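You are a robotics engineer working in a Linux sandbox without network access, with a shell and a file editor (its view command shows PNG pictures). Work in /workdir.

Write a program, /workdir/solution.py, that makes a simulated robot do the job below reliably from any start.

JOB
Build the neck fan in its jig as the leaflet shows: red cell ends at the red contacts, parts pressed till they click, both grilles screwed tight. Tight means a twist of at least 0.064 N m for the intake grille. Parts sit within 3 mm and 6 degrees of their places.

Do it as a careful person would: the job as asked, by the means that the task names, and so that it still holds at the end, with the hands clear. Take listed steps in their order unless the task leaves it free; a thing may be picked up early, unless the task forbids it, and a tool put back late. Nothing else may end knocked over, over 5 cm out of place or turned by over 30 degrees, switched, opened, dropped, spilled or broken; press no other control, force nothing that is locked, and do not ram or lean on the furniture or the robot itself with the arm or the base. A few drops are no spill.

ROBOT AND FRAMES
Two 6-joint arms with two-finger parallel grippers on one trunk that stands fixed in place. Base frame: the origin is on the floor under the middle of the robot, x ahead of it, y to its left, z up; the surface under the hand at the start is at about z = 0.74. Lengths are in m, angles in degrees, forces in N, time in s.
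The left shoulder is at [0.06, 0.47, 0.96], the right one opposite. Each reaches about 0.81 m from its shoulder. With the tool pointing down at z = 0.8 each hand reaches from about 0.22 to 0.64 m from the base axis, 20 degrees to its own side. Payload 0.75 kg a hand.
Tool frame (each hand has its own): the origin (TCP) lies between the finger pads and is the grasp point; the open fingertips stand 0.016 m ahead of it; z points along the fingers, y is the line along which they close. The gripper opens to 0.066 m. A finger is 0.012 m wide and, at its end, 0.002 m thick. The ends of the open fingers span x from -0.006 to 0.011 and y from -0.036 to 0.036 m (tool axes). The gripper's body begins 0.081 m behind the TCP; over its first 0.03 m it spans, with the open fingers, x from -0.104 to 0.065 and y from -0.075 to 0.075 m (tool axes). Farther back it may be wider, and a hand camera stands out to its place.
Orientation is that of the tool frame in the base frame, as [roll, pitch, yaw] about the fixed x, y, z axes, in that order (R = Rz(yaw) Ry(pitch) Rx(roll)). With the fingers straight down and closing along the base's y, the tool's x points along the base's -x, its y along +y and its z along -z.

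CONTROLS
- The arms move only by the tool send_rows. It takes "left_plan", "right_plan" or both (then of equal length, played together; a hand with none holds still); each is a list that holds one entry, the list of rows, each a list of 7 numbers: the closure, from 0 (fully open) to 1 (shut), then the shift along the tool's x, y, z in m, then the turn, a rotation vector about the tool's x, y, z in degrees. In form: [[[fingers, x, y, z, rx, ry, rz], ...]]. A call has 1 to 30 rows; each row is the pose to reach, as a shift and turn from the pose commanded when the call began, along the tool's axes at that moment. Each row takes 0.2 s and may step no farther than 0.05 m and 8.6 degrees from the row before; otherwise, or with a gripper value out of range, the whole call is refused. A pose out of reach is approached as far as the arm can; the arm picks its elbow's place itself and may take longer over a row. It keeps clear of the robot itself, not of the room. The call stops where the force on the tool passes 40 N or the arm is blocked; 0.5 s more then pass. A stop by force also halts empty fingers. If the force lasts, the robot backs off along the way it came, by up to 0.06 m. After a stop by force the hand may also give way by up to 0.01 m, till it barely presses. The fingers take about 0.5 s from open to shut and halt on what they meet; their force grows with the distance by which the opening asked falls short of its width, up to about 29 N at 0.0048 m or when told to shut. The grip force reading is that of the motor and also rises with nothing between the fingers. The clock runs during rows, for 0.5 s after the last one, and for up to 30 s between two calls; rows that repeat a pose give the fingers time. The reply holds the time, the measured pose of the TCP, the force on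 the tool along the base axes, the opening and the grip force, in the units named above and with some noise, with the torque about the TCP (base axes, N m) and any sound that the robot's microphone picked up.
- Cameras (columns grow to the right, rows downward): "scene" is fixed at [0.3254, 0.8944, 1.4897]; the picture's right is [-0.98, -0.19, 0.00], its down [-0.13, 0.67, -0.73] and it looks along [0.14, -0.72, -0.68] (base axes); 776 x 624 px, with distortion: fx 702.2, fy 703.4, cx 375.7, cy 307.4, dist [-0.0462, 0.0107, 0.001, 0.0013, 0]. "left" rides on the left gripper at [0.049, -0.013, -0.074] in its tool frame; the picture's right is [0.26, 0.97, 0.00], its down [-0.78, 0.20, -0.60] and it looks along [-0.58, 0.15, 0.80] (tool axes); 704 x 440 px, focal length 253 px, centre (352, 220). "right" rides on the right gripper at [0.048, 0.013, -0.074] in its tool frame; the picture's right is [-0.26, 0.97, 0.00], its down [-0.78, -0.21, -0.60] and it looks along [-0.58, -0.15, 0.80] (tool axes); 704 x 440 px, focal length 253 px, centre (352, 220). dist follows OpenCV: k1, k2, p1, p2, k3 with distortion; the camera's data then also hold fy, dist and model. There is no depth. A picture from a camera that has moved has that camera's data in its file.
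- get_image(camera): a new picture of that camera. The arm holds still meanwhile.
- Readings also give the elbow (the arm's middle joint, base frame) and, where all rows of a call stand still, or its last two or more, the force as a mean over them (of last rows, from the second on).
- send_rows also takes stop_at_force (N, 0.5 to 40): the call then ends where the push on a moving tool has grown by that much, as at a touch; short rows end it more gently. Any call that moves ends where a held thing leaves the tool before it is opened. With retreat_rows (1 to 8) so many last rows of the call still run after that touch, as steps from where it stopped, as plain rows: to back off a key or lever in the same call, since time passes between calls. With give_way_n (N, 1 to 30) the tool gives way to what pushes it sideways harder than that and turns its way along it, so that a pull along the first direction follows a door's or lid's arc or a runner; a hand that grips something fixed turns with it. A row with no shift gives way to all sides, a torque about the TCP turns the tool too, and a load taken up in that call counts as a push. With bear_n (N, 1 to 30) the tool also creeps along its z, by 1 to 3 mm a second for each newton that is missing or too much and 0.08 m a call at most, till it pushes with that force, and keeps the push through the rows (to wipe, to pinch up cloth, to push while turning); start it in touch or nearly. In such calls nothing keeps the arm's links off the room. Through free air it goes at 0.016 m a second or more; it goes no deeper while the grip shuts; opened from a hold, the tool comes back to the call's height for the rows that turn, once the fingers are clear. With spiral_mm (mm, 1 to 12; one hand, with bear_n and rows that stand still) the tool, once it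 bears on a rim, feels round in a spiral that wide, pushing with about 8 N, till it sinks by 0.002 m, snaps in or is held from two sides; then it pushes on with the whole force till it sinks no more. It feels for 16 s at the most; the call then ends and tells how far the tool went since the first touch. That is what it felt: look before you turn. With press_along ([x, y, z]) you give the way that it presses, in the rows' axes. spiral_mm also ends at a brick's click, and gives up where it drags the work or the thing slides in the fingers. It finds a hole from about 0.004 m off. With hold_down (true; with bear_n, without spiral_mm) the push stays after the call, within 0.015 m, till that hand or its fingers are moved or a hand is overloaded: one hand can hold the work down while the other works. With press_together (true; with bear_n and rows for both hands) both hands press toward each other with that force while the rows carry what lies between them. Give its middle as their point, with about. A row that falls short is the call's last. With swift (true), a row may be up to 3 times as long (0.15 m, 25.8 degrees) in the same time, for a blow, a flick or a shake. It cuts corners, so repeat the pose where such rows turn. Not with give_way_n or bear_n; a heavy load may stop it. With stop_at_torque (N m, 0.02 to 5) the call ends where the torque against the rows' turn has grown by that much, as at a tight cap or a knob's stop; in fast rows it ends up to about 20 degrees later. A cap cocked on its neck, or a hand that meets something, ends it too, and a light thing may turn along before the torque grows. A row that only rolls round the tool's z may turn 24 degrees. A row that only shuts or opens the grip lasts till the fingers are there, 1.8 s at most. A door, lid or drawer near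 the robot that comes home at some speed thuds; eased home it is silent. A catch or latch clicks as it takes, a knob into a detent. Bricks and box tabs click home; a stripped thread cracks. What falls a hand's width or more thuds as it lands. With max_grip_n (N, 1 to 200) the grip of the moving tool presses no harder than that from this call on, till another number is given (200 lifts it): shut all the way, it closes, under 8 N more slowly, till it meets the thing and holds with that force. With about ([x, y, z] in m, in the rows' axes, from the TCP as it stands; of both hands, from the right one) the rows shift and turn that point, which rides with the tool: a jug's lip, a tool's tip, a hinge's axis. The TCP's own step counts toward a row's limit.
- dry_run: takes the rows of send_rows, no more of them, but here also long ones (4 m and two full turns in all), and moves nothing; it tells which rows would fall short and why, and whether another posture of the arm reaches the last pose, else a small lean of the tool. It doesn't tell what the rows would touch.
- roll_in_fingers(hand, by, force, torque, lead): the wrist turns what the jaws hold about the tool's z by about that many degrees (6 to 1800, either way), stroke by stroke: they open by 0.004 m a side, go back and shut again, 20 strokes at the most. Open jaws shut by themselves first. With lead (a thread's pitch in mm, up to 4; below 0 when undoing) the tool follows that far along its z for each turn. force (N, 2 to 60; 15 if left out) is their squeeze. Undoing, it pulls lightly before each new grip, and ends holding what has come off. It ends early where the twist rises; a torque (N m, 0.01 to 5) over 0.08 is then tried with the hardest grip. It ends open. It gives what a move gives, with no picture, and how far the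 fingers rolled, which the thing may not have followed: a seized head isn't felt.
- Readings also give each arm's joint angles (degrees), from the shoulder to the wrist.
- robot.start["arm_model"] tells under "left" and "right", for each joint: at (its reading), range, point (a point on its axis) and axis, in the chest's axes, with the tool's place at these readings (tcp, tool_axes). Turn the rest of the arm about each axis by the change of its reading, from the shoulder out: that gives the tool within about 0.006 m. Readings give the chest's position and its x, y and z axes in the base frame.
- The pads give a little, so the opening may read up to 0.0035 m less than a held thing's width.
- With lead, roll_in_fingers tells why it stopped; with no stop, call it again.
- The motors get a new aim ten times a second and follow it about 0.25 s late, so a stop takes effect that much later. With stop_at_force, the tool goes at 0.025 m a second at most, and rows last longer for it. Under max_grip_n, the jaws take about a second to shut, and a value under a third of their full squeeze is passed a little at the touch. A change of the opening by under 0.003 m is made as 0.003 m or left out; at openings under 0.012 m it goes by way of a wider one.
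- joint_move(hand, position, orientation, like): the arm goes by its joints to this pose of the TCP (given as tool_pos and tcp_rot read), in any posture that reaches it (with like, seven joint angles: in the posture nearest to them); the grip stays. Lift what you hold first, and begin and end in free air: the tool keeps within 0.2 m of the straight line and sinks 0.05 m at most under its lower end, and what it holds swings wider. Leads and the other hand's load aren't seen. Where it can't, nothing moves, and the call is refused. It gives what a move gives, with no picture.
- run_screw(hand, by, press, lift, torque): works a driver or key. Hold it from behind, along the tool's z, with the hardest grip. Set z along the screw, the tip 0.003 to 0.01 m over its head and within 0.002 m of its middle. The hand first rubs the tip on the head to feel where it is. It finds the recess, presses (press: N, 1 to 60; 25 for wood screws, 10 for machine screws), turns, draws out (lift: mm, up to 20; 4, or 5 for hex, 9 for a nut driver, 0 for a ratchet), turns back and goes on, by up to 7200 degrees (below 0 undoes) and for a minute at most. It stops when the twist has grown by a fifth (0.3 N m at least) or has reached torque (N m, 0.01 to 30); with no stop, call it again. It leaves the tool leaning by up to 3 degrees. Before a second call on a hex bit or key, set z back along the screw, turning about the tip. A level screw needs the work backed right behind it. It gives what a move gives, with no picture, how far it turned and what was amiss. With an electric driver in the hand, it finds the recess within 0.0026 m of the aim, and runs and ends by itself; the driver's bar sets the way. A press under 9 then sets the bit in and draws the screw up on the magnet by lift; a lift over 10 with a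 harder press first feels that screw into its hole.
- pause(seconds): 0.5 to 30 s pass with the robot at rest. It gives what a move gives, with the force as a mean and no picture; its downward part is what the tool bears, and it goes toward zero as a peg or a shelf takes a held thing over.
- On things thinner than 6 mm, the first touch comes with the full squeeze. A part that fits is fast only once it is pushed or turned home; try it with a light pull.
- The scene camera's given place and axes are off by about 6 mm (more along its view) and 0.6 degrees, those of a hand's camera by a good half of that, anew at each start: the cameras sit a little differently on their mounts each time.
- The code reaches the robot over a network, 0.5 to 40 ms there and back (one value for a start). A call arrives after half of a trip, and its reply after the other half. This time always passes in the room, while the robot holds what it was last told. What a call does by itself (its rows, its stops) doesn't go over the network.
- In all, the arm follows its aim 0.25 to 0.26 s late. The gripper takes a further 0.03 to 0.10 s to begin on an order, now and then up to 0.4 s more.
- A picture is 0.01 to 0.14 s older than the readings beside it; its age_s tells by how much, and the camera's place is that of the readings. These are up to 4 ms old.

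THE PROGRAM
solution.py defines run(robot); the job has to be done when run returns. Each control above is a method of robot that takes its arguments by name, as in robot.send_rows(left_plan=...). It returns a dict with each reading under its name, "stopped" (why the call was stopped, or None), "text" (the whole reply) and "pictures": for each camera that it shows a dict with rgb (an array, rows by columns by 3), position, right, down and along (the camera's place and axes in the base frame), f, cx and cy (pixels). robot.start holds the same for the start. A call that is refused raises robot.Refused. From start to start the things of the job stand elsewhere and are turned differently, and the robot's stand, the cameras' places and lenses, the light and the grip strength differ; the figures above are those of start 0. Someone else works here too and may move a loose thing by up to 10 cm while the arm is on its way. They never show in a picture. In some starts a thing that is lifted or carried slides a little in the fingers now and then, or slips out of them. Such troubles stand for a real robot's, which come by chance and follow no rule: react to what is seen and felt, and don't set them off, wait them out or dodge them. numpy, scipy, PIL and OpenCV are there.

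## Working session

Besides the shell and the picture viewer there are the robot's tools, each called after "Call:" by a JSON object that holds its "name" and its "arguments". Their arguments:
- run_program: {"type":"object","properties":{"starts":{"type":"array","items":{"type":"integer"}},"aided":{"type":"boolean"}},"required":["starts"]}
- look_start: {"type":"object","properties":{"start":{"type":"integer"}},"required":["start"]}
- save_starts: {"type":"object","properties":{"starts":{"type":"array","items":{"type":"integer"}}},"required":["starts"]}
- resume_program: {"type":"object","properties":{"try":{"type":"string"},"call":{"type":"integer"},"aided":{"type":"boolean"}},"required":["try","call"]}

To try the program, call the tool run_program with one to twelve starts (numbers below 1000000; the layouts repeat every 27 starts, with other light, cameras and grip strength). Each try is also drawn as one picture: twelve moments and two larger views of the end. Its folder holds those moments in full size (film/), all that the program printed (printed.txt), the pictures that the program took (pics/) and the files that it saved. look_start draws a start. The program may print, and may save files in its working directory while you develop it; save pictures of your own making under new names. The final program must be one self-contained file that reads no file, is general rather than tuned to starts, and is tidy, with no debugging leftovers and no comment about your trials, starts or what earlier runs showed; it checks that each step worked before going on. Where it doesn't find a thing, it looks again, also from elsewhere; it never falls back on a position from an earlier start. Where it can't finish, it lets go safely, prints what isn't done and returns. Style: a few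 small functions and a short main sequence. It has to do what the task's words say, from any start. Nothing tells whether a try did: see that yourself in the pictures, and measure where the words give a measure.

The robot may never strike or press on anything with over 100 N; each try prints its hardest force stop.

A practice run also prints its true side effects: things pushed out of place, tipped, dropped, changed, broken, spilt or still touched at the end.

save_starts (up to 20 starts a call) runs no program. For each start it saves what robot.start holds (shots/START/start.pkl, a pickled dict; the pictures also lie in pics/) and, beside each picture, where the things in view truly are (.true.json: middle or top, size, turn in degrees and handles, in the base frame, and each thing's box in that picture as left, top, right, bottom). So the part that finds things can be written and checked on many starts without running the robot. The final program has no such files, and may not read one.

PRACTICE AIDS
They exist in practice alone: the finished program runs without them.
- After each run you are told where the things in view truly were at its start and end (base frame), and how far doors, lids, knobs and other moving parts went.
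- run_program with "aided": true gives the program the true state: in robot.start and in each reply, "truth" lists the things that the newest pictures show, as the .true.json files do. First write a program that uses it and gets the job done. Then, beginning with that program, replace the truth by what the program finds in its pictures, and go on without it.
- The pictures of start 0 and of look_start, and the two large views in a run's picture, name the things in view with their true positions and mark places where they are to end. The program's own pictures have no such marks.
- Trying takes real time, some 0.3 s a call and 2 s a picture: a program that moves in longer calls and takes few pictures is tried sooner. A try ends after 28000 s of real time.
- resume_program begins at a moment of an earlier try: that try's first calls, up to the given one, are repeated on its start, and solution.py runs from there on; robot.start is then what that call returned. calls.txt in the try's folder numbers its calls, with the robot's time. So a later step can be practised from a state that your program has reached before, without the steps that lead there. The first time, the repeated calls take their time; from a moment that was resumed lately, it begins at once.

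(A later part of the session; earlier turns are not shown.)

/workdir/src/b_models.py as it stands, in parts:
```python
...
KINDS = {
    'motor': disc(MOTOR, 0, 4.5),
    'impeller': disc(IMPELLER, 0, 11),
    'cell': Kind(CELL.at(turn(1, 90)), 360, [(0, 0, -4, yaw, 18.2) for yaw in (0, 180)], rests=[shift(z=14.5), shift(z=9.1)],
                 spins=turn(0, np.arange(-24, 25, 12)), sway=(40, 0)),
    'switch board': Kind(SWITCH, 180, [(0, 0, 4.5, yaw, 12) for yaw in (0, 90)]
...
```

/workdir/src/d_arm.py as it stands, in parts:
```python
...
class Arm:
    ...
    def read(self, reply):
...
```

View /workdir/runs/054_start186/film.png

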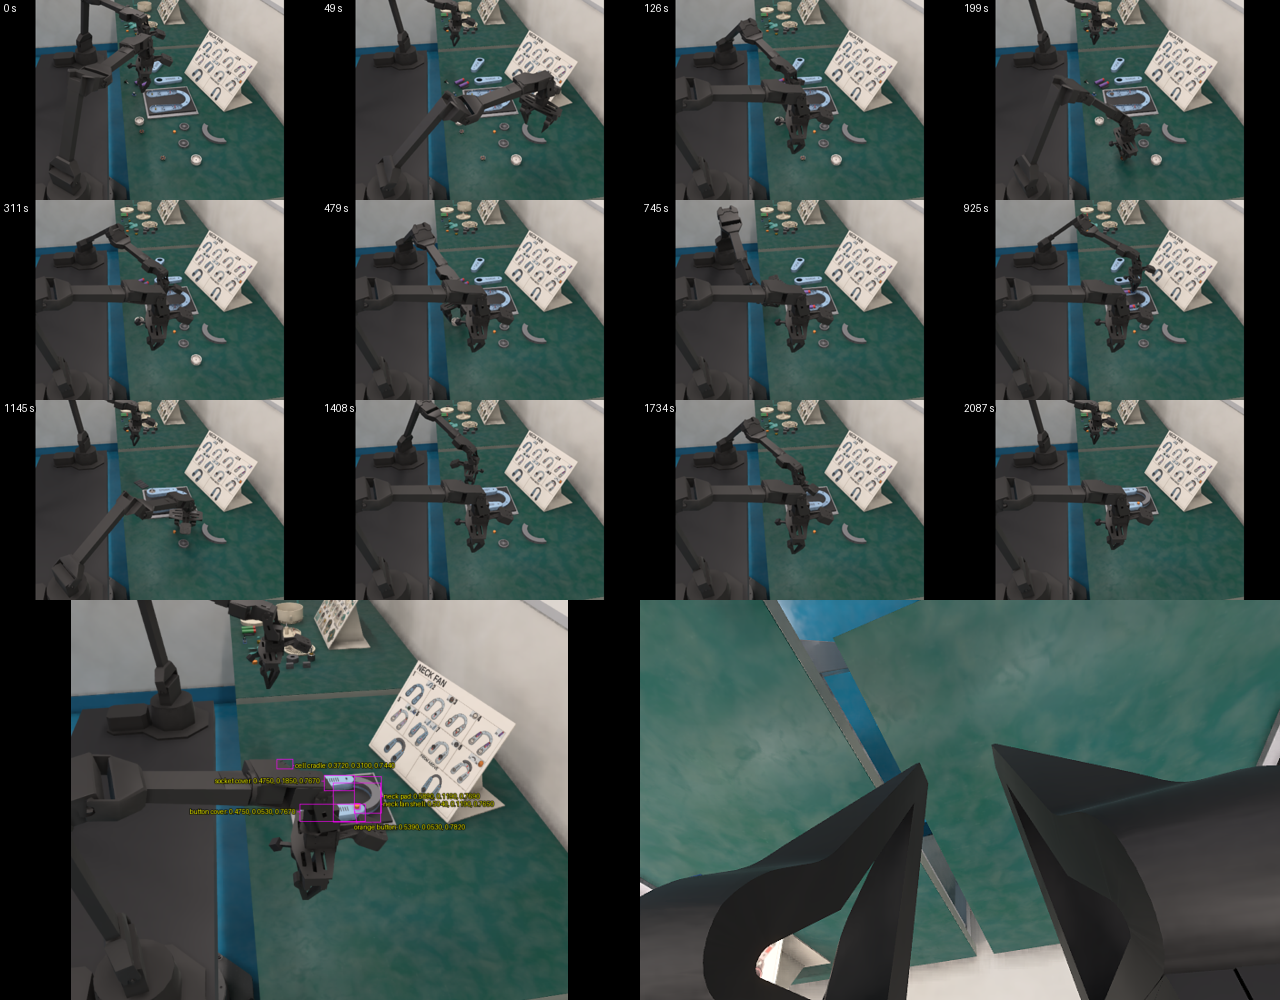

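```bash
cd /workdir; sed -n 1,140p src/b_models.py
```

```text
# ---------------------------------------------------------------- the things, each in its own frame

TABLE, FOAM, PLATE, DARK = (45, 100, 82), (80, 77, 75), (205, 198, 196), (30, 32, 32)
BLUE, RED, BRASS, STEEL = (175, 200, 225), (222, 68, 62), (170, 140, 40), (150, 165, 180)
SHINE, WHITE, COPPER, GREY = (215, 210, 205), (240, 235, 228), (130, 75, 48), (150, 148, 152)
ORANGE, PURPLE, NAVY, GREEN, SPOKES = (240, 170, 95), (158, 110, 202), (68, 96, 155), (25, 100, 48), (92, 94, 96)


def pod(inset):
    return np.r_[arc(31 - inset, 85.2, 274.8, 19), arc(21 - inset, -85.2, 85.2, 13, x=120)]


def curved_bar(ends, low, high, colour, x):
    """A bar round the point x; ends are the angles at which its inner, middle and outer lines end."""
    lines = np.stack([arc(r, -end, end, 21, x) for r, end in zip((54.1, 66, 78.3), ends)], 1)
    lines = np.r_[lines[:1, [1, 1, 1]], lines, lines[-1:, [1, 1, 1]]]
    return loft([np.r_[np.c_[line, [high] * 3], np.c_[line, [low] * 3][::-1]] for line in lines], colour)


def shell_shape():
    """The shell as it lies in the jig. Its frame, on the table midway between the shafts, is the world's."""
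    one = stack([(pod(0), 15.6), (pod(0), 16.9), (pod(2.4), 16.9), (pod(1.2), 19.9), (pod(4.2), 19.9),
                 (pod(4.2), 11.3), (0 * pod(0) + [50, 0], 11.3)], BLUE)
    one += prism(oblong(2.2, 12, 102), 11.3, 24, RED) + prism(oblong(2.2, 12, 33.75), 11.3, 24, STEEL)
    one += lathe([(3.45, 11.3), (3.45, 21), (1.9, 21), (1.9, 36), (1.25, 41.4), (0, 41.4)],
                 [BRASS, BRASS, STEEL, SHINE, SHINE], n=12)
    for side in (1, -1):
        one += sum(prism(oblong(4, 2.6, x, side * 10.9), 11.3, 20.3, BLUE) for x in (43.9, 91.9))
        one += lathe([(3, 11.3), (3, 16.1), (1.3, 16.1), (1.3, 20.5), (0, 20.5)], BLUE, 118.8, side * 8.8, 12)
    band = curved_bar((65.3, 65, 68.6), 15.6, 22.5, BLUE, 119.6)
    band += sum(lathe([(3, 22.5), (3, 28), (0, 28)], BLUE, 170.2, y, 12) for y in (42.5, -42.5))
    return one.at(shift(y=66)) + one.at(shift(y=-66)) + band


def jig_shape():
    plate, foam = oblong(263.8, 249.1, 83), oblong(245.8, 211.4, 83)
    return stack([(plate, 0), (plate, 8), (foam, 8), (foam, 16), (oblong(223, 189, 83), 11), (oblong(0, 0, 83), 11)],
                 [PLATE, PLATE, FOAM, FOAM, FOAM])


def leaflet_shape():
    """A sheet that leans back from the middle of its foot."""
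    rings = [[(z / 2, 210, z), (z / 2 + 1, 210, z), (z / 2 + 1, -210, z), (z / 2, -210, z)][::-1] for z in range(0, 266, 24)]
    return loft(rings, WHITE)


def board_shape(colour):
    holes = sum(patch(arc(1.8, 0, 330, 12, y=y), 0, DARK) for y in (8.85, -8.85))
    return prism(oblong(19.1, 23), 0, 1.5, colour) + holes.at(shift(z=1.5)) + holes.at(turn(1, 180))


def cover_shape(opening):
    middle = 0 * pod(0) + [50, 0]
    body = stack([(middle, 0), (pod(0), 0), (pod(0), 15.5), (pod(0.65), 18.3), (middle, 18.3)], BLUE)
    return body + patch(arc(18.4, 0, 348.75, 32), 18.3, (50, 75, 75)) + patch(opening, 18.3, DARK)


def finger_shape(opening):
    """Both fingers in the tool's frame; only the edges near their tips are exact."""
    tip = [(8.45, 0, 16.4), (8.45, 0.6, 16.4), (-2, 0.6, 16.4), (-2, 0, 16.4)]
    rings = np.array([[(0, 25, -62)] * 4, [(36, 7, -62), (38, 42, -62), (-15, 42, -62), (-29, 7, -62)],
                      [(23, 4.9, -36), (18.5, 24.7, -36), (-12, 24.7, -36), (-20.2, 4.9, -36)],
                      tip, [np.mean(tip, 0)] * 4]) + [0, opening / 2 + 0.15, 0]
    pair = loft(rings, DARK) + loft(rings[:, ::-1] * [1, -1, 1], DARK)
    return pair.only_edges(pair.edges[:, :, 2].max(1) > 0)


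def hand_points(opening):
    """Points in the tool's frame: close together on the fingertips, farther apart on the rest of the hand."""
    tips = [(x, side * (opening / 2 + y), 16.4 - back) for side in (1, -1) for back in range(0, 41, 4)
            for x in np.linspace(-2 - 0.35 * back, 8.5 + 0.28 * back, 3 + back // 8) for y in (0.1 * back, 0.6 + 0.47 * back)]
    blocks = [((-20, 23), (-25 - opening / 2, 25 + opening / 2), -36), ((-29, 38), (-42 - opening / 2, 42 + opening / 2), -62),
              ((-25, 25), (-78, 78), -81), ((40, 68), (-27, 27), -66), ((-106, 72), (-27, 27), -88), ((-60, 60), (-50, 50), -170)]
    body = [(x, y, z) for xs, ys, z in blocks for x in np.linspace(*xs, 4) for y in np.linspace(*ys, 5)]
    return np.array(tips), np.array(body)


def hold(x, y, z, yaw, tilt):
    """The tool's pose in a part's frame, with the fingertips at x, y, z: their middle, or their lower end if tilted."""
    return shift(x, y, z + abs(tilt) / 60) @ turn(2, yaw) @ turn(1, -tilt) @ DOWN @ inv(TIP @ shift(np.clip(tilt / 8, -4, 4)))


class Kind:
    """A sort of part: its shape, the angle after which it is alike again (0 if round) and where it can be pinched.

    Each pinch is (x, y, z, yaw, width). Each side is (axis, angle, z, depth, width): a turn by which it can topple, and where
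    it is then pinched along that axis. Rests are its usual poses on the table, spins the turns that make no difference,
    skews the angles by which the closing fingers may turn it, and sway how far it can pitch and roll when it falls.
    """

    def __init__(self, shape, period, pinches, sides=(), rests=(np.eye(4),), spins=None, skews=(), sway=(180, 110)):
        self.shape, self.period, self.sides, self.rests, self.skews, self.sway = shape, period, sides, rests, np.array(skews), sway
        self.spins = turn(2, np.arange(0, 360, period or 15)) if spins is None else spins
        points = shape.faces.reshape(-1, 3)
        self.middle = shift(*(points.min(0) + points.max(0)) / 2)
        self.radius = norm(apply(inv(self.middle), points), axis=1).max()
        self.holds = [(hold(*place, tilt), width) for *place, width in pinches for tilt in TILTS]
        self.turners = [(shift(z=z) @ turn(axis, -angle) @ hold(0, 0, -depth, yaw - 90 * axis, tilt), width)
                        for axis, angle, z, depth, width in sides for yaw in (90, 270) for tilt in TILTS]
        if not period:
            self.turners += [(self.middle @ turn(0, 180) @ inv(self.middle) @ grip, width) for grip, width in self.holds]

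    def on_table(self, T):
        """The pose in which the part touches the table while it leans as at T."""
        T = inv(level(T)) @ T
        return shift(*(self.middle - T @ self.middle)[:2, 3], -apply(T, self.shape.faces)[..., 2].min()) @ T

    def stages(self, pose):
        """The legs that a part may need from this pose on, the last first: its holds, and how it is let go and picked up."""
        stages = [(self.holds, self.rests[-1], self.rests[-1])] * 3
        if self.sides and pose[2, 2] < 0.95:
            axis, angle, *_ = max(self.sides, key=lambda side: abs(pose[2, 1 - side[0]]))
            leaning, lying, over = (self.on_table(turn(axis, a)) for a in (30, angle, 180))
            stages += [(self.turners, *pair) for pair in ((shift(z=1) @ leaning, lying), (lying, lying), (lying, over), (over, over))]
        return stages


def disc(shape, x, z):
    """A round kind of part that is pinched at x, z."""
    width, _, height = np.ptp(shape.faces.reshape(-1, 3), axis=0)
    return Kind(shape, 0, [(x, 0, z, 0, width)], [(1, 90, height / 2, 3.3, width)])


DOWN, TIP, TILTS = turn(1, 180), shift(3.2, 0, 16.4), (*range(-40, 41, 8), 44, 48, 52)
SHELL, JIG, LEAFLET, TOP = shell_shape(), jig_shape(), leaflet_shape(), patch(oblong(600, 1300, 100), -0.2, TABLE)
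MOTOR = lathe([(0, 0), (11.15, 0), (11.15, 9.5), (9.7, 9.5), (9.7, 9), (5.5, 9), (5.5, 9.5), (4, 9.5), (4, 0.1), (0, 0.1)],
              [DARK, (60, 70, 65), SHINE, COPPER, COPPER, COPPER, SHINE, DARK, DARK])
IMPELLER = lathe([(0, 0), (22, 0), (22.1, 18.6), (19.6, 18.6), (19.6, 11.5), (2, 11.5), (0, 11.5)], [WHITE] * 5 + [DARK], n=32)
CELL = lathe([(0, -32.3), (9.1, -32.3), (9.1, 21.5), (9.1, 32.3), (4, 32.3), (0, 32.3)], [STEEL, PURPLE, RED, RED, STEEL])
SWITCH = (board_shape([GREEN, (75, 128, 90), (78, 128, 92)]) + prism(oblong(12, 12), 1.5, 11.5, (55, 56, 55))
          + lathe([(2.05, 11.5), (2.05, 25.6), (0, 25.6)], WHITE, n=12))
SOCKET = (board_shape(NAVY) + prism(oblong(9.2, 11.3), 1.5, 15.9, [SHINE, (60, 80, 115), SHINE])
          + patch(oblong(2.6, 8), 15.9, (80, 80, 80)))
GRILLE = lathe([(0, 0), (2.5, 0), (5.5, 0), (19.1, 0), (23.6, 0), (23.6, 9.6), (19.1, 9.6), (5.5, 9.6), (0, 9.6)],
               [(70, 70, 72), GREY, SPOKES, GREY, GREY, GREY, SPOKES, GREY], n=32)
BUTTON = lathe([(0, 0), (2.3, 0), (7, 0), (7, 7.6), (5.87, 9.6), (0, 9.6)], [(150, 85, 35), ORANGE, ORANGE, (205, 120, 50), ORANGE])
COVER_PINCHES = [(x, 0, 6, yaw, 62.2 - x / 6) for x in (35, 55, 80) for yaw in (0, 180)]
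BOARD_SIDES = [(1, 108, 0.75, 3.3, 23), (1, 108, 0.75, 0.5, 23), (0, 112, 0.75, 3.3, 19.1)]
```

```bash
cd /workdir; grep -n "== pad" -A32 runs/054_start164/log.txt | cut -c1-220; ls runs/054_start164/pics/*.png | sed 's/.*\///' | sort -n | awk -F_ '$1>1150 && $1<1290' | tr '\n' ' '; ls runs/054_start183/pics/*.png | sed 's/.*\///' | sort -n | awk -F_ '$1>380 && $1<480' | tr '\n' ' '
```

```text
433:== pad right FINAL [185.6   0. ] from [ 222.73 -317.89   -0.01] lean 40.07 40.0 width 24.2 t 1644.3 cost 8.25 tilts [0.22 0.  ]
434-  sight 0.87 0.98 [ 1.17 -0.12  0.61 -0.11 -0.06 -0.34]
435-    snap 60
436-   lower 13.33 2.8/13.4/-0 1.5/10.3/-1 1.9/7.6/0 2.0/3.6/-0 0.4/1.1/1 1.0/-0.2/-1 drag 1.9
437-  sight 0.86 0.97 [-1.43 -0.47 -0.3  -0.37 -0.01  0.62]
438-    snap 61
439-   lower 0.5 0.5/12.8/-1 1.1/8.8/0 1.5/6.8/0 1.1/4.5/0 0.8/0.4/-0 drag 2.1
440-  closed 23.7 24.2 31.2 [-1.15  0.33  0.67]
441-    [ 1214 STOPPED stopped (right hand): the held thing left the tool; the commanded pose is now the measured one ]
442-pad: it slipped out of the fingers
443-CK 12 1214
444-  hunt [ 214.9  -215.72] 0.09 [ 240.89 -295.83   10.88   37.74  -23.71  161.13]
445-  closer 0.01 [ 235.85 -262.93   18.93   40.22   -4.95  129.94]
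446-    snap 62
447-  hunt [ 214.9  -215.72] 0.06 [ 237.2  -293.12   17.46   41.33  -16.76  152.5 ]
448-  closer 0.0 [ 237.92 -373.5   -24.68   39.83   42.02 -131.16]
449-    snap 63
450-  hunt [ 204.15 -314.85] 0.03 [ 229.97 -309.83   12.79  -75.29   30.1  -160.63]
451-  closer 0.0 [  56.26 -423.87   -5.34   -5.67   -9.7   -23.05]
452-    snap 64
453-  hunt [ 204.15 -314.85] 0.01 [ 261.53 -281.4   -20.03  -38.66   28.81 -164.71]
454-  hunt [ 140 -220] 0.02 [ 256.05 -342.67  -12.1    20.57   25.67  155.84]
455-  hunt [ 140 -420] 0.01 [ 250.7  -301.84  -13.4   -49.23   42.15  149.59]
456-  hunt [140   0] 0.0 [ 291.71 -393.03   -7.4   -23.15   10.29 -166.42]
457-  hunt [ -70 -220] 0.02 [ 272.24 -332.56    4.49    7.34    1.44 -175.71]
458-  hunt [ -70 -420] 0.03 [ 269.11 -304.56    4.56    7.2     3.88 -165.76]
459-  closer 0.0 [ 254.8  -206.76   33.35   69.6    -4.02  117.7 ]
460-    snap 65
461-  hunt [ -70 -420] 0.02 [ 267.5  -276.36    4.61   10.04   -6.55  154.97]
462-  hunt [-70   0] 0.04 [ 263.16 -348.67   15.15  -14.3    26.33  146.42]
463-  closer 0.0 [ 199.64 -191.35   -4.39  -35.65  -25.08  157.3 ]
464-    snap 66
465-  hunt [-70   0] 0.02 [ 282.75 -401.56    1.64   10.2    40.67  170.09]
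1156_left.png 1180_left.png 1201_left.png 1221_left.png 1238_left.png 1261_right.png 1270_right.png 1284_right.png 1288_right.png 413_left.png 421_left.png 435_left.png 444_left.png 465_left.png 473_left.png 
```

```bash
cd /workdir; grep -n "def guess_poses" -B48 -A45 src/c_vision.py
```

```text
227-            depth, paint = cast(lens, shape.at(T), uv)
228-            away = cv2.distanceTransform(np.uint8(depth >= 2000).reshape(64, 64), cv2.DIST_L2, 3).ravel()
229-            on, around = np.flatnonzero(away == 0), np.flatnonzero(np.abs(away - 2 - 40 / kind.radius) < 1)
230-            k = np.r_[on[np.arange(120) * len(on) // 120], around[np.arange(40) * len(around) // 40]]
231-            table.append((T[2, :3], apply(inv(T), lens.rays(uv[k]) * np.where(away[k] == 0, depth[k], 1000)[:, None]), paint[k], len(on)))
232-    return [np.float32(column) for column in zip(*table)]
233-
234-
235-class Clues:
236-    """Where a view differs from what the known scene (world) would show, within a field of marked squares."""
237-
238-    def __init__(self, view, scene, field):
239-        uv = np.indices(view.size[::-1] // 2)[::-1].reshape(2, -1).T * 2 + 0.5
240-        depth, paint = cast(view, view.hand + scene.at(inv(view.pose)), uv)
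241-        points = apply(view.pose, view.rays(uv) * depth[:, None])
242-        low = (points[:, 2] < 50) & (depth < 800) & field[cells(points, 4)]
243-        image = np.float32(np.c_[depth, low, paint]).reshape(*view.size[::-1] // 2, 5).repeat(2, 0).repeat(2, 1)
244-        sheen = cv2.medianBlur(np.uint8(np.clip(view.rgb - image[..., 2:], -30, 50) + 30), 101) - np.float32(30)
245-        odds = [mismatch(view.rgb, np.roll(image[..., 2:], step, (0, 1)) + more)
246-                for step in itertools.product((-2, 0, 2), repeat=2) for more in (0, sheen)]
247-        self.view, self.depth, self.odd = view, image[..., 0], np.min(odds, 0) * image[..., 1]
248-
249-    def places(self, kind, count, dice):
250-        """Points of the scene at which something of the part's colours shows."""
251-        tints = np.unique(kind.shape.colours, axis=0)
252-        alike = self.odd - 0.6 * np.min([mismatch(self.view.rgb, 0.9 * tint) for tint in tints], 0)
253-        chance = cv2.blur(np.maximum(alike, 0), (5, 5)).ravel().astype(float) ** 2 + 1e-12
254-        v, u = np.unravel_index(dice.choice(len(chance), count, p=chance / chance.sum()), self.depth.shape)
255-        return apply(self.view.pose, self.view.rays(np.c_[u, v]) * (self.depth[v, u] - dice.uniform(0, 20, count))[:, None])
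256-
257-    def support(self, kind, poses):
258-        """How much of the difference the part would explain with its middle at each of these poses."""
259-        directions, points, colours, areas = aspects(kind)
260-        T = np.float32(inv(self.view.pose) @ poses)
261-        k = ((T[:, None, :3, 3] @ T[:, :3, :3])[:, 0] @ directions.T).argmax(1)
262-        seen = apply(T, points[k])
263-        uv = np.rint(self.view.project(seen)).astype(int)
264-        u, v = np.moveaxis(uv.clip(0, self.view.size - 1), -1, 0)
265-        shown, odd = (seen[..., 2] < self.depth[v, u] + 3) & (u == uv[..., 0]) & (v == uv[..., 1]), self.odd[v, u]
266-        gain = (odd - 0.6 * mismatch(self.view.rgb[v, u], colours[k])) * shown
267-        return (gain[:, :120].mean(1) - 0.4 * odd[:, 120:].mean(1)) * areas[k] / areas.max()
268-
269-
270-def support(clues, kind, poses):
271-    each = np.array([clue.support(kind, poses) for clue in clues])
272-    return 0.7 * each.min(0) + 0.3 * each.mean(0)
273-
274-
275:def guess_poses(clues, kind):
276-    """The likeliest poses of a part's middle at several places: random ones at first, which climb toward better support."""
277-    def posed(numbers):
278-        T = turn(2, numbers[:, 3]) @ turn(1, numbers[:, 4]) @ turn(0, numbers[:, 5])
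279-        T[:, :3, 3] = numbers[:, :3]
280-        return T
281-    dice, sway = np.random.default_rng(0), np.array([400, *kind.sway])
282-    places = np.concatenate([clue.places(kind, 4000, dice) for clue in clues])
283-    angles = dice.uniform(-sway, sway, places.shape) * np.where(dice.random((len(places), 1)) < 0.5, [1, 0.03, 0.03], 1)
284-    numbers = np.c_[places + dice.normal(0, [kind.radius / 4] * 2 + [0], places.shape), angles]
285-    scores = support(clues, kind, posed(numbers))
286-    reach = np.array([kind.radius / 6 + 3] * 2 + [6, 25, *np.minimum(sway[1:] / 3, 25)])
287-    for count, size in zip(np.geomspace(200, 16, 16).astype(int), np.geomspace(1, 0.1, 16)):
288-        best = numbers[np.argsort(-scores)[:2500]]
289-        rivals = np.tril(norm(best[:, None, :2] - best[:, :2], axis=2) < kind.radius + 25, -1).sum(1)
290-        best = best[np.argsort(rivals > count / 5, kind='stable')[:count]]
291-        tries = best[:, None] + size * reach * dice.normal(size=(count, 2500 // count, 6)) * (np.arange(2500 // count) > 0)[:, None]
292-        tries[..., 4:] = tries[..., 4:].clip(-1.2 * sway[1:], 1.2 * sway[1:])
293-        scores = support(clues, kind, posed(tries.reshape(-1, 6))).reshape(count, -1)
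294-        numbers, scores = tries[np.arange(count), scores.argmax(1)], scores.max(1)
295-    return posed(numbers)
```

```bash
cd /workdir; cat dev/hv5.py | head -40; cat > /tmp/showhv.py <<'EOF'
import sys,pickle,zlib,io
sys.path.insert(0,'/workdir/dev')
import glob
src=''.join(open(f).read() for f in sorted(glob.glob('/workdir/src/[a-y]_*.py')))+open('/workdir/dev/harness.py').read()
exec(src)
def load(path):
    class U(pickle.Unpickler):
        def persistent_load(s,i): return None if i=='robot' else KINDS[i[1:]] if i[0]=='K' else globals()[i[1:]]
    return U(io.BytesIO(zlib.decompress(open(path,'rb').read()))).load()
if __name__=='__main__':
    ims=[]
    for p in sys.argv[1:]:
        b,k,vs=load(p)
        ims+=[np.uint8(v.rgb) for v in vs]
    while len(ims)%2: ims.append(0*ims[0])
    cv2.imwrite('/workdir/v/a.png',np.vstack([np.hstack(ims[i:i+2]) for i in range(0,len(ims),2)])[:,:,::-1])
EOF
python /tmp/showhv.py runs/054_start164/hv_1219.pkl runs/054_start164/hv_1225.pkl runs/054_start164/hv_1229.pkl $(ls runs/054_start183/hv_*.pkl | head -2 | tail -1)
```

```text
from hv2 import *
from hv3 import getfield
for run,n,at in (('042_start109',884,(-13.5,-219)),('042_start109',880,(-13.5,-219)),('042_start109',1082,(-8.5,67)),('042_start109',1482,(9.5,6)),('042_start109',1489,(9.5,6)),('042_start130',1439,(120.5,-36)),('042_start109',477,(42,138)),('042_start119',814,(50,54))):
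    b,p,V=hv(run,n); p.decoys=[]; V=[v for v in V if visible(v,(*at,15),b)]
    t=time.time(); s,pose=make_out(b,p,V,getfield(b)&(norm(SQUARES-at,axis=2)<p.kind.radius+50))
    up=pose if pose[2,2]>0 else pose@turn(0,180); R=[]
    for v in V:
        points = np.dstack([[arc(1), arc(4)], np.zeros((2, 24))])
        m,r=np.median(v.colours(v.project(apply(inv(v.pose) @ up@p.kind.middle, points))).sum(2), 1); R.append(round(float(m/r),2))
    print(run,n,p.name,len(V),'%.2f'%s,pose[:3,3],'tilt %.0f'%np.degrees(np.arccos(pose[2,2])),R,'%.0fs'%(time.time()-t))
```

View /workdir/v/a.png

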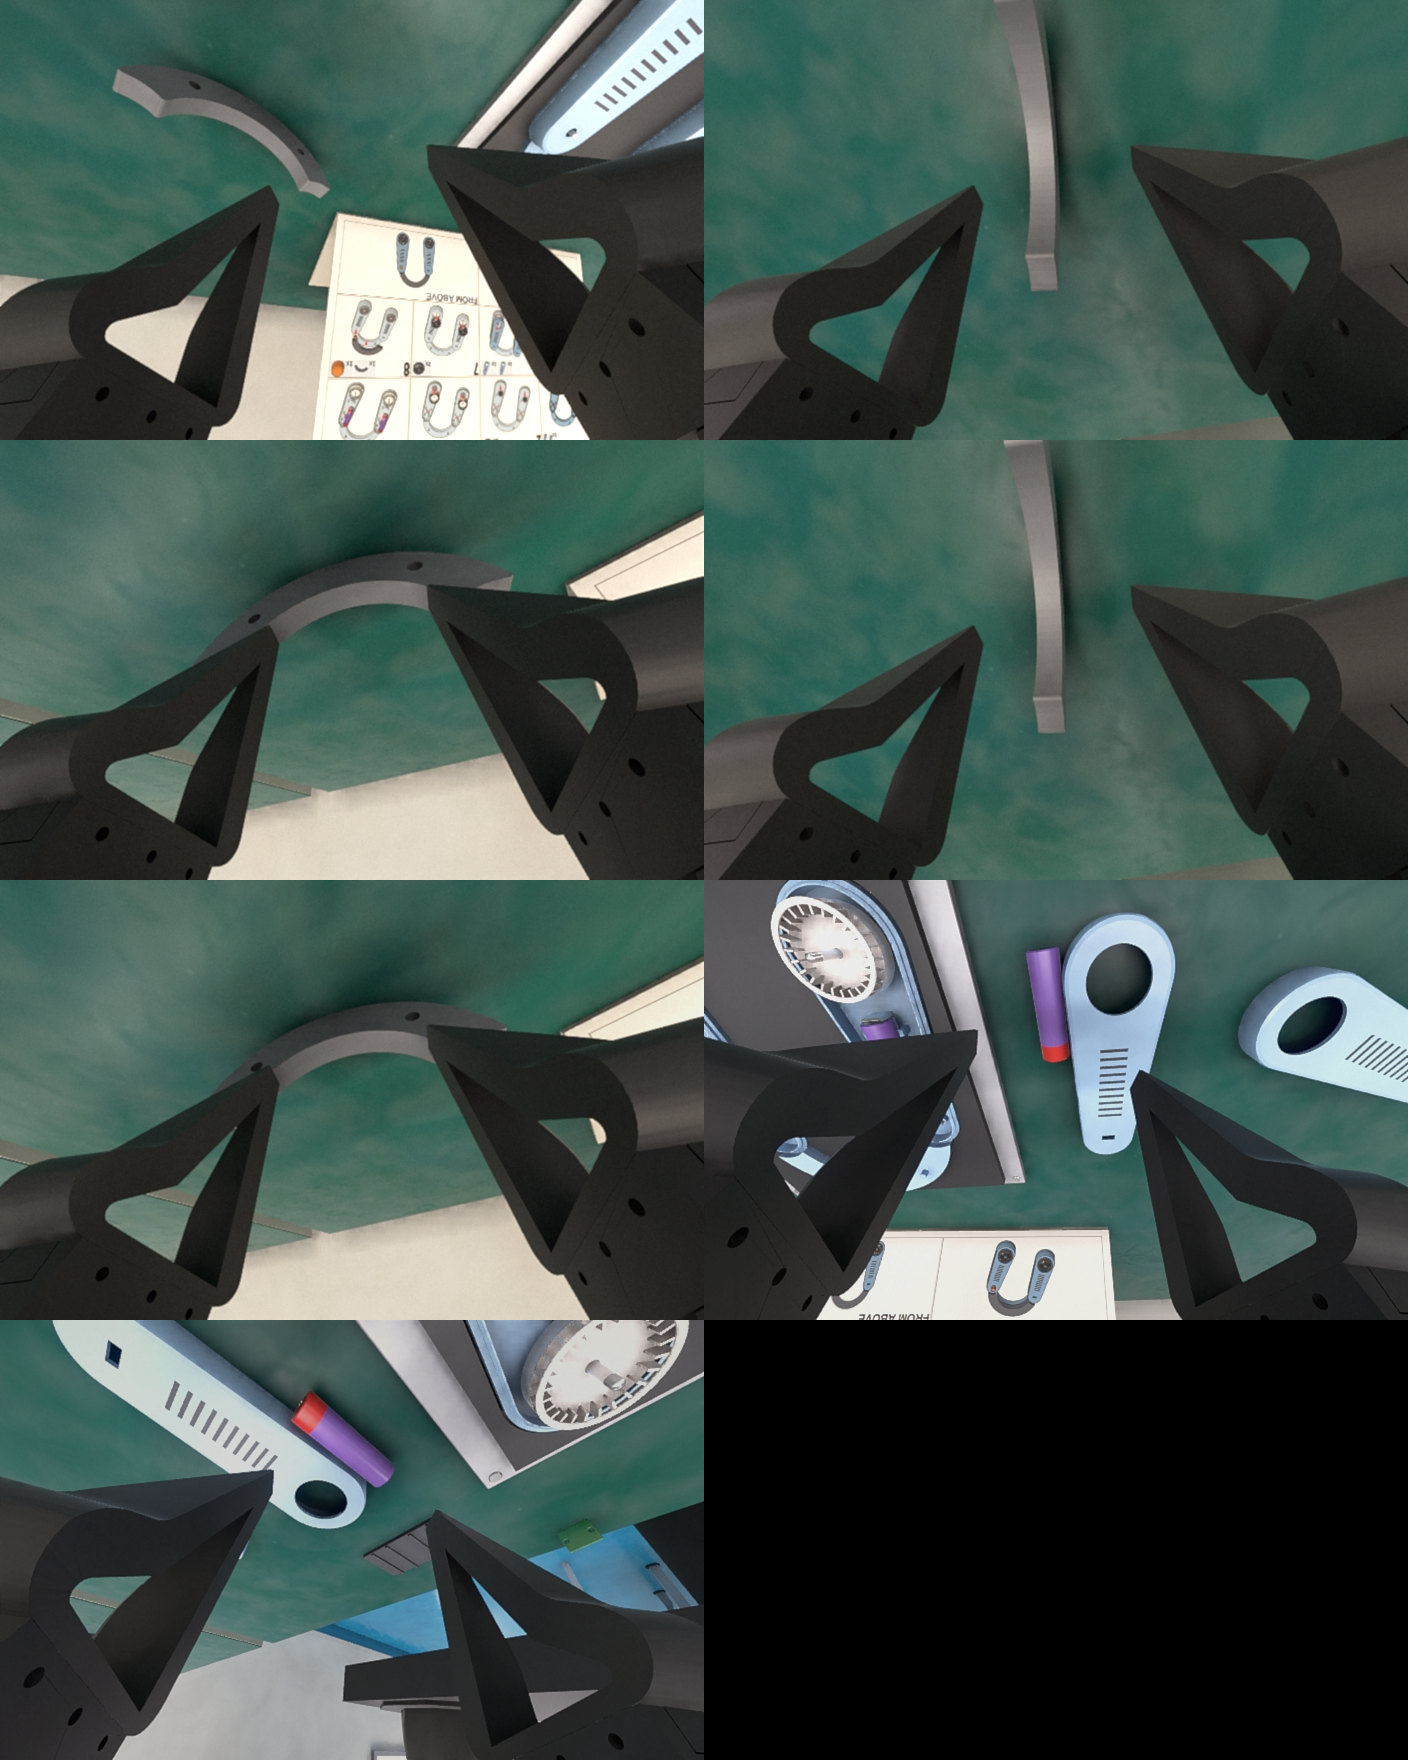

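```bash
cd /workdir; for d in runs/0[2-5]*_start*; do f=$d/log.txt; [ -f $f ] || f=$d/printed.txt; [ -f $f ] || continue; s=$(grep -h "slipped" $f | cut -d: -f1 | tr '\n' ','); [ -n "$s" ] && echo "$d $s | $(grep -hE '^(The neck|Not done|undone|Stopped)' $f | head -1)"; done; ls -d runs/04[0-8]* runs/054* | wc -l
```

```text
runs/038_start29 cell,cell, | Stopped: the cell could not be fitted.
runs/040_start34 motor, | Stopped: the motor could not be fitted.
runs/042_start109 switch board,grille, | Stopped: the grille could not be fitted.
runs/042_start117 pad, | Stopped: the pad could not be fitted.
runs/042_start119 cell, | Stopped: the socket cover could not be fitted.
runs/045_start146 button cover, | The neck fan is built.
runs/048_start181 cell, | The neck fan is built.
runs/054_start134 cell, | The neck fan is built.
runs/054_start164 pad, | Stopped: the pad could not be fitted.
runs/054_start183 cell, | Stopped: the cell could not be fitted.
70
```

```bash
cd /workdir; sed -n 40,140p src/a_geo.py; sed -n 1,226p src/c_vision.py; sed -n 296,330p src/c_vision.py
```

```text
    T[:3, :3] = Rotation.from_rotvec(v[3:], degrees=True).as_matrix()
    return T


def apply(T, points):
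    return np.asarray(points) @ np.swapaxes(T[..., :3, :3], -1, -2) + (T[:3, 3] if T.ndim == 2 else T[..., None, :3, 3])


def unit(v):
    return v / (norm(v, axis=-1, keepdims=True) + 1e-12)


def level(T):
    """The pose on the table below T, with T's heading."""
    return shift(*T[:2, 3]) @ turn(2, np.degrees(np.arctan2(T[1, 0], T[0, 0])))


def lean(T):
    """The angle between a pose's z axis and the vertical."""
    return np.degrees(np.arccos(np.minimum(np.abs(T[..., 2, 2]), 1)))


def apart(A, B):
    return norm(A[:2, 3] - B[:2, 3])


LOW, HIGH = np.array([-550, -750]), np.array([650, 750])  # the corners of all maps of the table
SQUARES = np.dstack(np.meshgrid(*(np.arange(a + 2, b, 4) for a, b in zip(LOW, HIGH))))


def cells(points, size):
    """The rows and columns of these points in a map with squares of this size."""
    i, j = np.moveaxis(np.clip(points[..., :2] - LOW, 0, HIGH - LOW - 1).astype(int) // size, -1, 0)
    return j, i


# ---------------------------------------------------------------- shapes

class Shape:
    """Coloured triangles and their edges, each edge with the normals on its two sides."""

    def __init__(self, faces, colours, edges, sides, sharp):
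        self.faces, self.colours, self.edges, self.sides, self.sharp = faces, colours, edges, sides, sharp

    def __add__(self, other):
        return Shape(*(np.concatenate(pair) for pair in zip(vars(self).values(), vars(other).values())))

    def __radd__(self, zero):
        return self

    def at(self, T):
        return Shape(apply(T, self.faces), self.colours, apply(T, self.edges), self.sides @ T[:3, :3].T, self.sharp)

    def only_edges(self, keep):
        return Shape(self.faces, self.colours, self.edges[keep], self.sides[keep], self.sharp[keep])


def loft(rings, colour):
    """The skin over a row of closed rings, with one colour in all or one for each band."""
    A = np.asarray(rings, float)
    B, (m, n) = np.roll(A, -1, 1), A.shape[:2]
    colour = np.broadcast_to(np.reshape(colour, (-1, 1, 3)).astype(float), (m - 1, n, 3))
    normal = unit(np.cross(B[1:] - A[:-1], A[1:] - B[:-1]))
    padded = np.concatenate([-normal[:1], normal, -normal[-1:]])
    faces = np.concatenate([np.stack([A[:-1], B[:-1], B[1:]], 2), np.stack([A[:-1], B[1:], A[1:]], 2)]).reshape(-1, 3, 3)
    edges = np.concatenate([np.stack([A, B], 2), np.stack([A[:-1], A[1:]], 2)]).reshape(-1, 2, 3)
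    sides = np.concatenate([np.stack([padded[:-1], padded[1:]], 2),
                            np.stack([np.roll(normal, 1, 1), normal], 2)]).reshape(-1, 2, 3)
    sharp = (sides[:, 0] * sides[:, 1]).sum(1) < 0.75
    sharp[n:(m - 1) * n] |= (colour[1:] != colour[:-1]).any(2).ravel()
    solid = norm(np.cross(faces[:, 1] - faces[:, 0], faces[:, 2] - faces[:, 0]), axis=1) > 1e-6
    shape = Shape(faces[solid], np.concatenate([colour, colour]).reshape(-1, 3)[solid], edges, sides, sharp)
    return shape.only_edges(norm(edges[:, 1] - edges[:, 0], axis=1) > 1e-6)


def stack(levels, colour):
    """The skin over a row of (outline, height)."""
    return loft([np.c_[outline, np.full(len(outline), z)] for outline, z in levels], colour)


def arc(r, start=0, end=345, n=24, x=0, y=0):
    a = np.radians(np.linspace(start, end, n))
    return np.c_[x + r * np.cos(a), y + r * np.sin(a)]


def oblong(dx, dy, x=0, y=0):
    return np.array([[1, -1], [1, 1], [-1, 1], [-1, -1]]) * [dx / 2, dy / 2] + [x, y]


def lathe(profile, colour, x=0, y=0, n=24):
    return stack([(arc(r, 0, 360 - 360 / n, n, x, y), z) for r, z in profile], colour)


def prism(outline, low, high, colour):
    middle = 0 * outline + outline.mean(0)
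    return stack([(middle, low), (outline, low), (outline, high), (middle, high)], colour)


def patch(outline, z, colour):
    """A flat mark that faces up."""
    return stack([(outline, z + 0.05), (0 * outline + outline.mean(0), z + 0.05)], colour)


# ---------------------------------------------------------------- fitting shapes to pictures

class View:
    """A picture, evened out in brightness, with the camera's pose as the arm's model gives it."""

    def __init__(self, picture, pose, hand):
        rgb = picture['rgb'].astype(np.float32)
        green = rgb[..., 1][rgb[..., 1] > 1.25 * rgb[..., 0] + 5]
        self.rgb = rgb * (np.clip(TABLE[1] / np.median(green), 0.7, 1.5) if green.size > 5000 else 1)
        self.f, self.centre = picture['f'], np.array([picture['cx'], picture['cy']]) - 0.5
        self.size, self.pose, self.hand = np.array(rgb.shape[1::-1]), pose, hand

    def project(self, points):
        return points[..., :2] / np.maximum(points[..., 2:], 0.1) * self.f + self.centre

    def rays(self, uv):
        return np.concatenate([(uv - self.centre) / self.f, np.ones_like(uv[..., :1])], -1)

    def colours(self, uv):
        return cv2.remap(self.rgb, uv.astype(np.float32), None, cv2.INTER_LINEAR, borderMode=cv2.BORDER_REPLICATE)


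def cast(view, scene, uv):
    """Depth and shaded colour that the scene (in the camera's frame) gives at these pixels."""
    A, B, C = scene.faces.transpose(1, 0, 2)
    volume, corners = (A * np.cross(B, C)).sum(1), view.project(scene.faces)
    aside = (corners.max(1) < uv.min(0)).any(1) | (corners.min(1) > uv.max(0)).any(1)
    ahead = scene.faces[:, :, 2] > 0
    front = np.flatnonzero((volume < 0) & ahead.any(1) & ~(aside & ahead.all(1)))
    A, B, C, volume = A[front], B[front], C[front], volume[front]
    walls = [np.cross(P, Q).T.astype(np.float32) for P, Q in ((A, B), (B, C), (C, A))]
    shade = 0.55 + 0.45 * np.clip(unit(np.cross(B - A, C - A)) @ view.pose[2, :3], -0.3, 1)
    paint = np.r_[scene.colours[front] * shade[:, None], [TABLE]]
    rays, depth, face = view.rays(uv).astype(np.float32), np.full(len(uv), 2000.), np.full(len(uv), -1)
    for k in range(0, len(uv), 512):
        a, b, c = (rays[k:k + 512] @ wall for wall in walls)
        i, j = np.nonzero(np.maximum(np.maximum(a, b), c) <= 0)
        t = volume[j] / (a[i, j] + b[i, j] + c[i, j] - 1e-12)
        order = np.argsort(-t)
        depth[k + i[order]], face[k + i[order]] = t[order], j[order]
    return depth, paint[face]


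def visible_edges(view, shape, T, others, count):
    """Points on the edges that the shape shows at T: own coordinates, pixels, normals, contrasts."""
    seen = shape.at(T)
    facing = (seen.sides * seen.edges[:, :1]).sum(2) < 0
    live = np.flatnonzero(np.where(seen.sharp, facing.any(1), facing[:, 0] != facing[:, 1]))
    a, b = shape.edges[live, 0], shape.edges[live, 1]
    length = norm(b - a, axis=1) * view.f / np.maximum(norm(seen.edges[live].mean(1), axis=1), 30)
    total = np.cumsum(length)
    marks = np.arange(0, total[-1], max(1.0, total[-1] / count))
    k = np.searchsorted(total, marks)
    own = a[k] + (b - a)[k] * ((total[k] - marks) / length[k])[:, None]
    points = apply(T, own)
    uv = view.project(points)
    normal = unit((view.project(apply(T, own + 0.01 * unit(b - a)[k])) - uv)[:, ::-1] * [1, -1])
    ok = (points[:, 2] > 15) & (uv > 3).all(1) & (uv < view.size - 4).all(1)
    own, z, uv, normal = own[ok], points[ok, 2], uv[ok], normal[ok]
    if not ok.any():
        return own, uv, normal, own
    depth, paint = cast(view, seen + others if others else seen, np.r_[uv, uv + normal, uv - normal])
    depth, (_, outer, inner) = depth.reshape(3, -1), paint.reshape(3, -1, 3)
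    ok = (depth[0] > z - 0.4) & (depth[1:].min(0) > z - 6) & (norm(outer - inner, axis=1) > 25)
    return own[ok], uv[ok], normal[ok], (outer - inner)[ok]


def colour_steps(view, uv, normal, contrast, reach):
    """Places and strengths of the steps along the normals whose colours change the expected way."""
    s = np.arange(-reach - 1, reach + 1.1, 0.5)
    grid, side = uv[:, None] + s[:, None] * normal[:, None], normal[:, None, ::-1] * [1, -1]
    line = sum(view.colours(grid + k * side) for k in (-1, 0, 1)) / 3
    slope = line[:, 3:] - line[:, :-3]
    along = (slope * unit(contrast)[:, None]).sum(2)
    power = along - 0.5 * np.sqrt(np.maximum((slope ** 2).sum(2) - along ** 2, 0))
    a, b, c = power[:, :-2], power[:, 1:-1], power[:, 2:]
    peak = (b >= a) & (b > c) & (b > 5)
    strength = np.where(peak, b, 0)
    where = s[2:-3] + 0.25 + np.where(peak, 0.25 * (c - a) / (2 * b - a - c + 1e-6), 0)
    return where, strength / (strength.max(1, keepdims=True) + 20)


def nearest_step(where, strength, at, sigma):
    weight = strength ** 2 * np.exp(-0.5 * ((where - at[:, None]) / sigma) ** 2)
    total = weight.sum(1) + 1e-9
    return (weight * where).sum(1) / total - at, total / (total + 0.06)


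def fit(view, shape, frame, spread, others=None, reaches=(8, 3), count=400, start=np.eye(4)):
    """Moves the shape from the given frame (world) until its edges meet those of the picture.

    spread holds the doubt in each of the frame's six freedoms; a seventh unknown is how far bright
    areas bleed into dark ones. Returns the new frame, the share of edges met and the covariance.
    """
    origin, move, bleed = inv(view.pose) @ frame, start, 0
    others = sum(S for S in (view.hand, others and others.at(inv(view.pose))) if S)
    info = prior = np.diag(1 / np.square([*spread, 0.3]))
    for reach in reaches:
        own, uv, normal, contrast = visible_edges(view, shape, origin @ move, others, count)
        if len(own) < 12:
            return frame @ move, 0, inv(prior)[:6, :6]
        where, strength = colour_steps(view, uv, normal, contrast, reach)
        trust, darkward = np.minimum(norm(contrast, axis=1) / 120, 1), np.clip(contrast.sum(1) / -250, -1, 1)
        for sigma in np.geomspace(reach / 2, max(reach / 8, 0.6), 8):
            T = origin @ move
            points = apply(T, own)
            at = ((view.project(points) - uv) * normal).sum(1) + bleed * darkward
            miss, met = nearest_step(where, strength, at, sigma)
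            pull = np.c_[normal, -(normal * points[:, :2]).sum(1) / points[:, 2]] * view.f / points[:, 2:] @ T[:3, :3]
            J = np.c_[pull, np.radians(np.cross(own, pull)), darkward]
            W = J.T * met * trust / sigma ** 2 * min(0.5, 100 / len(own))
            info = W @ J + prior
            step = np.linalg.solve(info, W @ miss - prior @ [*to_twist(move), bleed])
            move, bleed = move @ from_twist(step[:6]), bleed + step[6]
    return frame @ move, (met * trust).sum() / trust.sum(), inv(info)[:6, :6]


def covered(view, shape):
    """The pixels that the fingers and the given shape (world) cover, with a margin."""
    u, v = np.meshgrid(*(np.arange(1.5, n, 4) for n in view.size))
    scene = view.hand + shape.at(inv(view.pose)) if shape else view.hand
    mask = cast(view, scene, np.c_[u.ravel(), v.ravel()])[0].reshape(u.shape) < 2000
    return cv2.resize(cv2.dilate(np.uint8(mask), np.ones((3, 3))), view.size, interpolation=cv2.INTER_NEAREST) > 0


def search(view, shape, span, hidden, centre, radius):
    """(score, pose) wherever the flattened picture is like the shape from above, turned within the span of angles."""
    points = shape.faces.reshape(-1, 3)
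    low, high, height = points.min(0)[:2] - 5, points.max(0)[:2] + 5, min(0.8 * points[:, 2].max(), 16)
    cell = np.clip(max(high - low) / 60, 1.25, 4)
    count = np.ceil((high - low) / cell).astype(int)
    template = cv2.resize(from_above(shape, low, low + count * cell, cell / 3)[1].copy(), count, interpolation=cv2.INTER_AREA)
    image = np.where(hidden[..., None], np.float32(TABLE), view.rgb)
    half = int((radius + max(high - low) / 2) / cell)
    grain = np.float32(np.indices((2 * half, 2 * half, 3)).sum(0) % 2 * 16 - 8)
    K = np.array([[view.f, 0, view.centre[0]], [0, view.f, view.centre[1]], [0, 0, 1]])
    found = []
    for yaw in np.arange(0, max(span, 1), np.clip(1100 / max(high - low), 6, 20)):
        plane = shift(*centre) @ turn(2, yaw - span / 2) @ shift(-half * cell, -half * cell)
        H = K @ (inv(view.pose) @ plane @ shift(z=height))[:3, [0, 1, 3]] * [cell, cell, 1]
        flat = cv2.warpPerspective(image, H, (2 * half, 2 * half), flags=cv2.INTER_LINEAR | cv2.WARP_INVERSE_MAP, borderValue=TABLE)
        score = cv2.matchTemplate(flat + grain, template, cv2.TM_CCOEFF_NORMED)
        for j, i in np.argwhere((score > 0.4) & (score >= cv2.dilate(score, np.ones((15, 15))))):
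            found.append((score[j, i], plane @ shift(*((np.array([i, j]) - 0.5) * cell - low))))
    best = []
    for score, pose in sorted(found, key=lambda item: -item[0]):
        if len(best) < 4 and all(apart(pose, other) > 20 for _, other in best):
            best.append((score, pose))
    return best


def likeness(view, shape, others=None):
    """How well the picture's colours agree with a shape (world): 1 if alike, 0 if it shows only the ground."""
    seen = shape.at(inv(view.pose))
    corners = view.project(seen.faces.reshape(-1, 3))
    low, high = np.clip(corners.min(0) - 4, 0, view.size - 1), np.clip(corners.max(0) + 4, 0, view.size - 1)
    uv = np.dstack(np.meshgrid(*np.linspace(low, high, 40).T)).reshape(-1, 2)
    (depth, paint), colours = cast(view, seen, uv), view.colours(uv[None])[0]
    behind, ground = cast(view, view.hand + others.at(inv(view.pose)) if others else view.hand, uv)
    on, off = depth < behind, (depth >= 2000) & (behind >= 2000)
    bias = np.median(colours[off], 0) - TABLE if off.sum() > 50 else 0
    found, wanted = (colours - ground - bias * (behind >= 2000)[:, None])[on], (paint - ground)[on]
    return 2 * (found * wanted).sum() / ((found ** 2).sum() + (wanted ** 2).sum() + 1)


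def slot_share(view, pose):
    """About 0.85 if the opening at a cover's narrow end is a slot across it, about 0.5 if it is round."""
    grid = np.dstack(np.meshgrid(*[np.arange(-9, 9.1, 0.5)] * 2, [18.3])).reshape(37, 37, 3)
    light = view.colours(view.project(apply(inv(view.pose) @ pose @ shift(119.4), grid))).sum(2)
    moments = cv2.moments(np.maximum(light.min() + 0.55 * (np.median(light) - light.min()) - light, 0))
    return moments['mu02'] / (moments['mu02'] + moments['mu20'] + 1e-9)


def detect(view, name, hidden, centre, radius):
    """(score, name, pose) for whatever looks like such a part on the table."""
    kind, found = KINDS[name], []
    for rest in kind.rests:
        shape = kind.shape.at(rest)
        for score, place in search(view, shape, 360 if lean(rest) > 45 else kind.period, hidden, centre, radius):
            place, quality, _ = fit(view, shape, place, [5, 5, 1, 0.5, 0.5, 8 if kind.period else 0.1], JIG, (5, 3), 150)
            if 'cover' in name and (slot_share(view, place) > 0.66) != (name == 'socket cover'):
                quality /= 2
            found.append((score * quality * likeness(view, shape.at(place), JIG), name, place @ rest))
    return found


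def holed(view, face):
    """Whether a face that looks up has a dark hole in its middle."""
    points = np.dstack([[arc(1), arc(4)], np.zeros((2, 24))])
    middle, ring = np.median(view.colours(view.project(apply(inv(view.pose) @ face, points))).sum(2), 1)
    return middle < 0.8 * ring


def mosaic(views):
    """The table as one picture from far above, put together from the views; black where none shows it."""
    top = View({'rgb': np.zeros((375, 300, 3)), 'f': 2500, 'cx': 137.5, 'cy': 187.5}, shift(z=1e4) @ turn(0, 180), None)
    ground, layers = apply(top.pose, 1e4 * top.rays(np.dstack(np.meshgrid(*map(np.arange, top.size))))), []
    for view in views:
        points = apply(inv(view.pose), ground)
        uv = view.project(points).astype(np.float32)
        hidden = cv2.remap(np.uint8(covered(view, None)), uv, None, cv2.INTER_NEAREST, borderValue=1)
        hidden |= (points[..., 2] < 50) | (norm(points, axis=2) > 700)
        layers.append(np.ma.masked_array(view.colours(uv), np.dstack([hidden] * 3)))
    top.rgb = np.ma.median(np.ma.stack(layers), 0).filled(0).astype(np.float32)
    return top


# ---------------------------------------------------------------- finding a part that may lie anyhow

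def mismatch(seen, paint):
    """From 0 to 1: how unlike the seen colours are to the painted ones, in any likely light."""
    light = np.clip((seen * paint).sum(-1) / ((paint ** 2).sum(-1) + 1), 0.65, 1.25)
    off = ((seen - light[..., None] * paint) ** 2).sum(-1)
    return off / (off + (10 + 0.06 * norm(seen, axis=-1)) ** 2)


@functools.cache
def aspects(kind):
    """How a part looks from all round: for each direction 120 points on it and 40 around it, their colours and its area."""
    lens = View({'rgb': np.zeros((64, 64, 3)), 'f': 24000 / kind.radius, 'cx': 32, 'cy': 32}, DOWN, None)
    uv, shape, table = np.indices((64, 64)).reshape(2, -1).T, kind.shape.at(inv(kind.middle)), []
    for a in range(0, 181, 12):
        for b in np.linspace(0, 360, int(30 * np.sin(np.radians(a))) + 1, endpoint=False):
            T = shift(z=1000) @ turn(0, a) @ turn(2, b)
```

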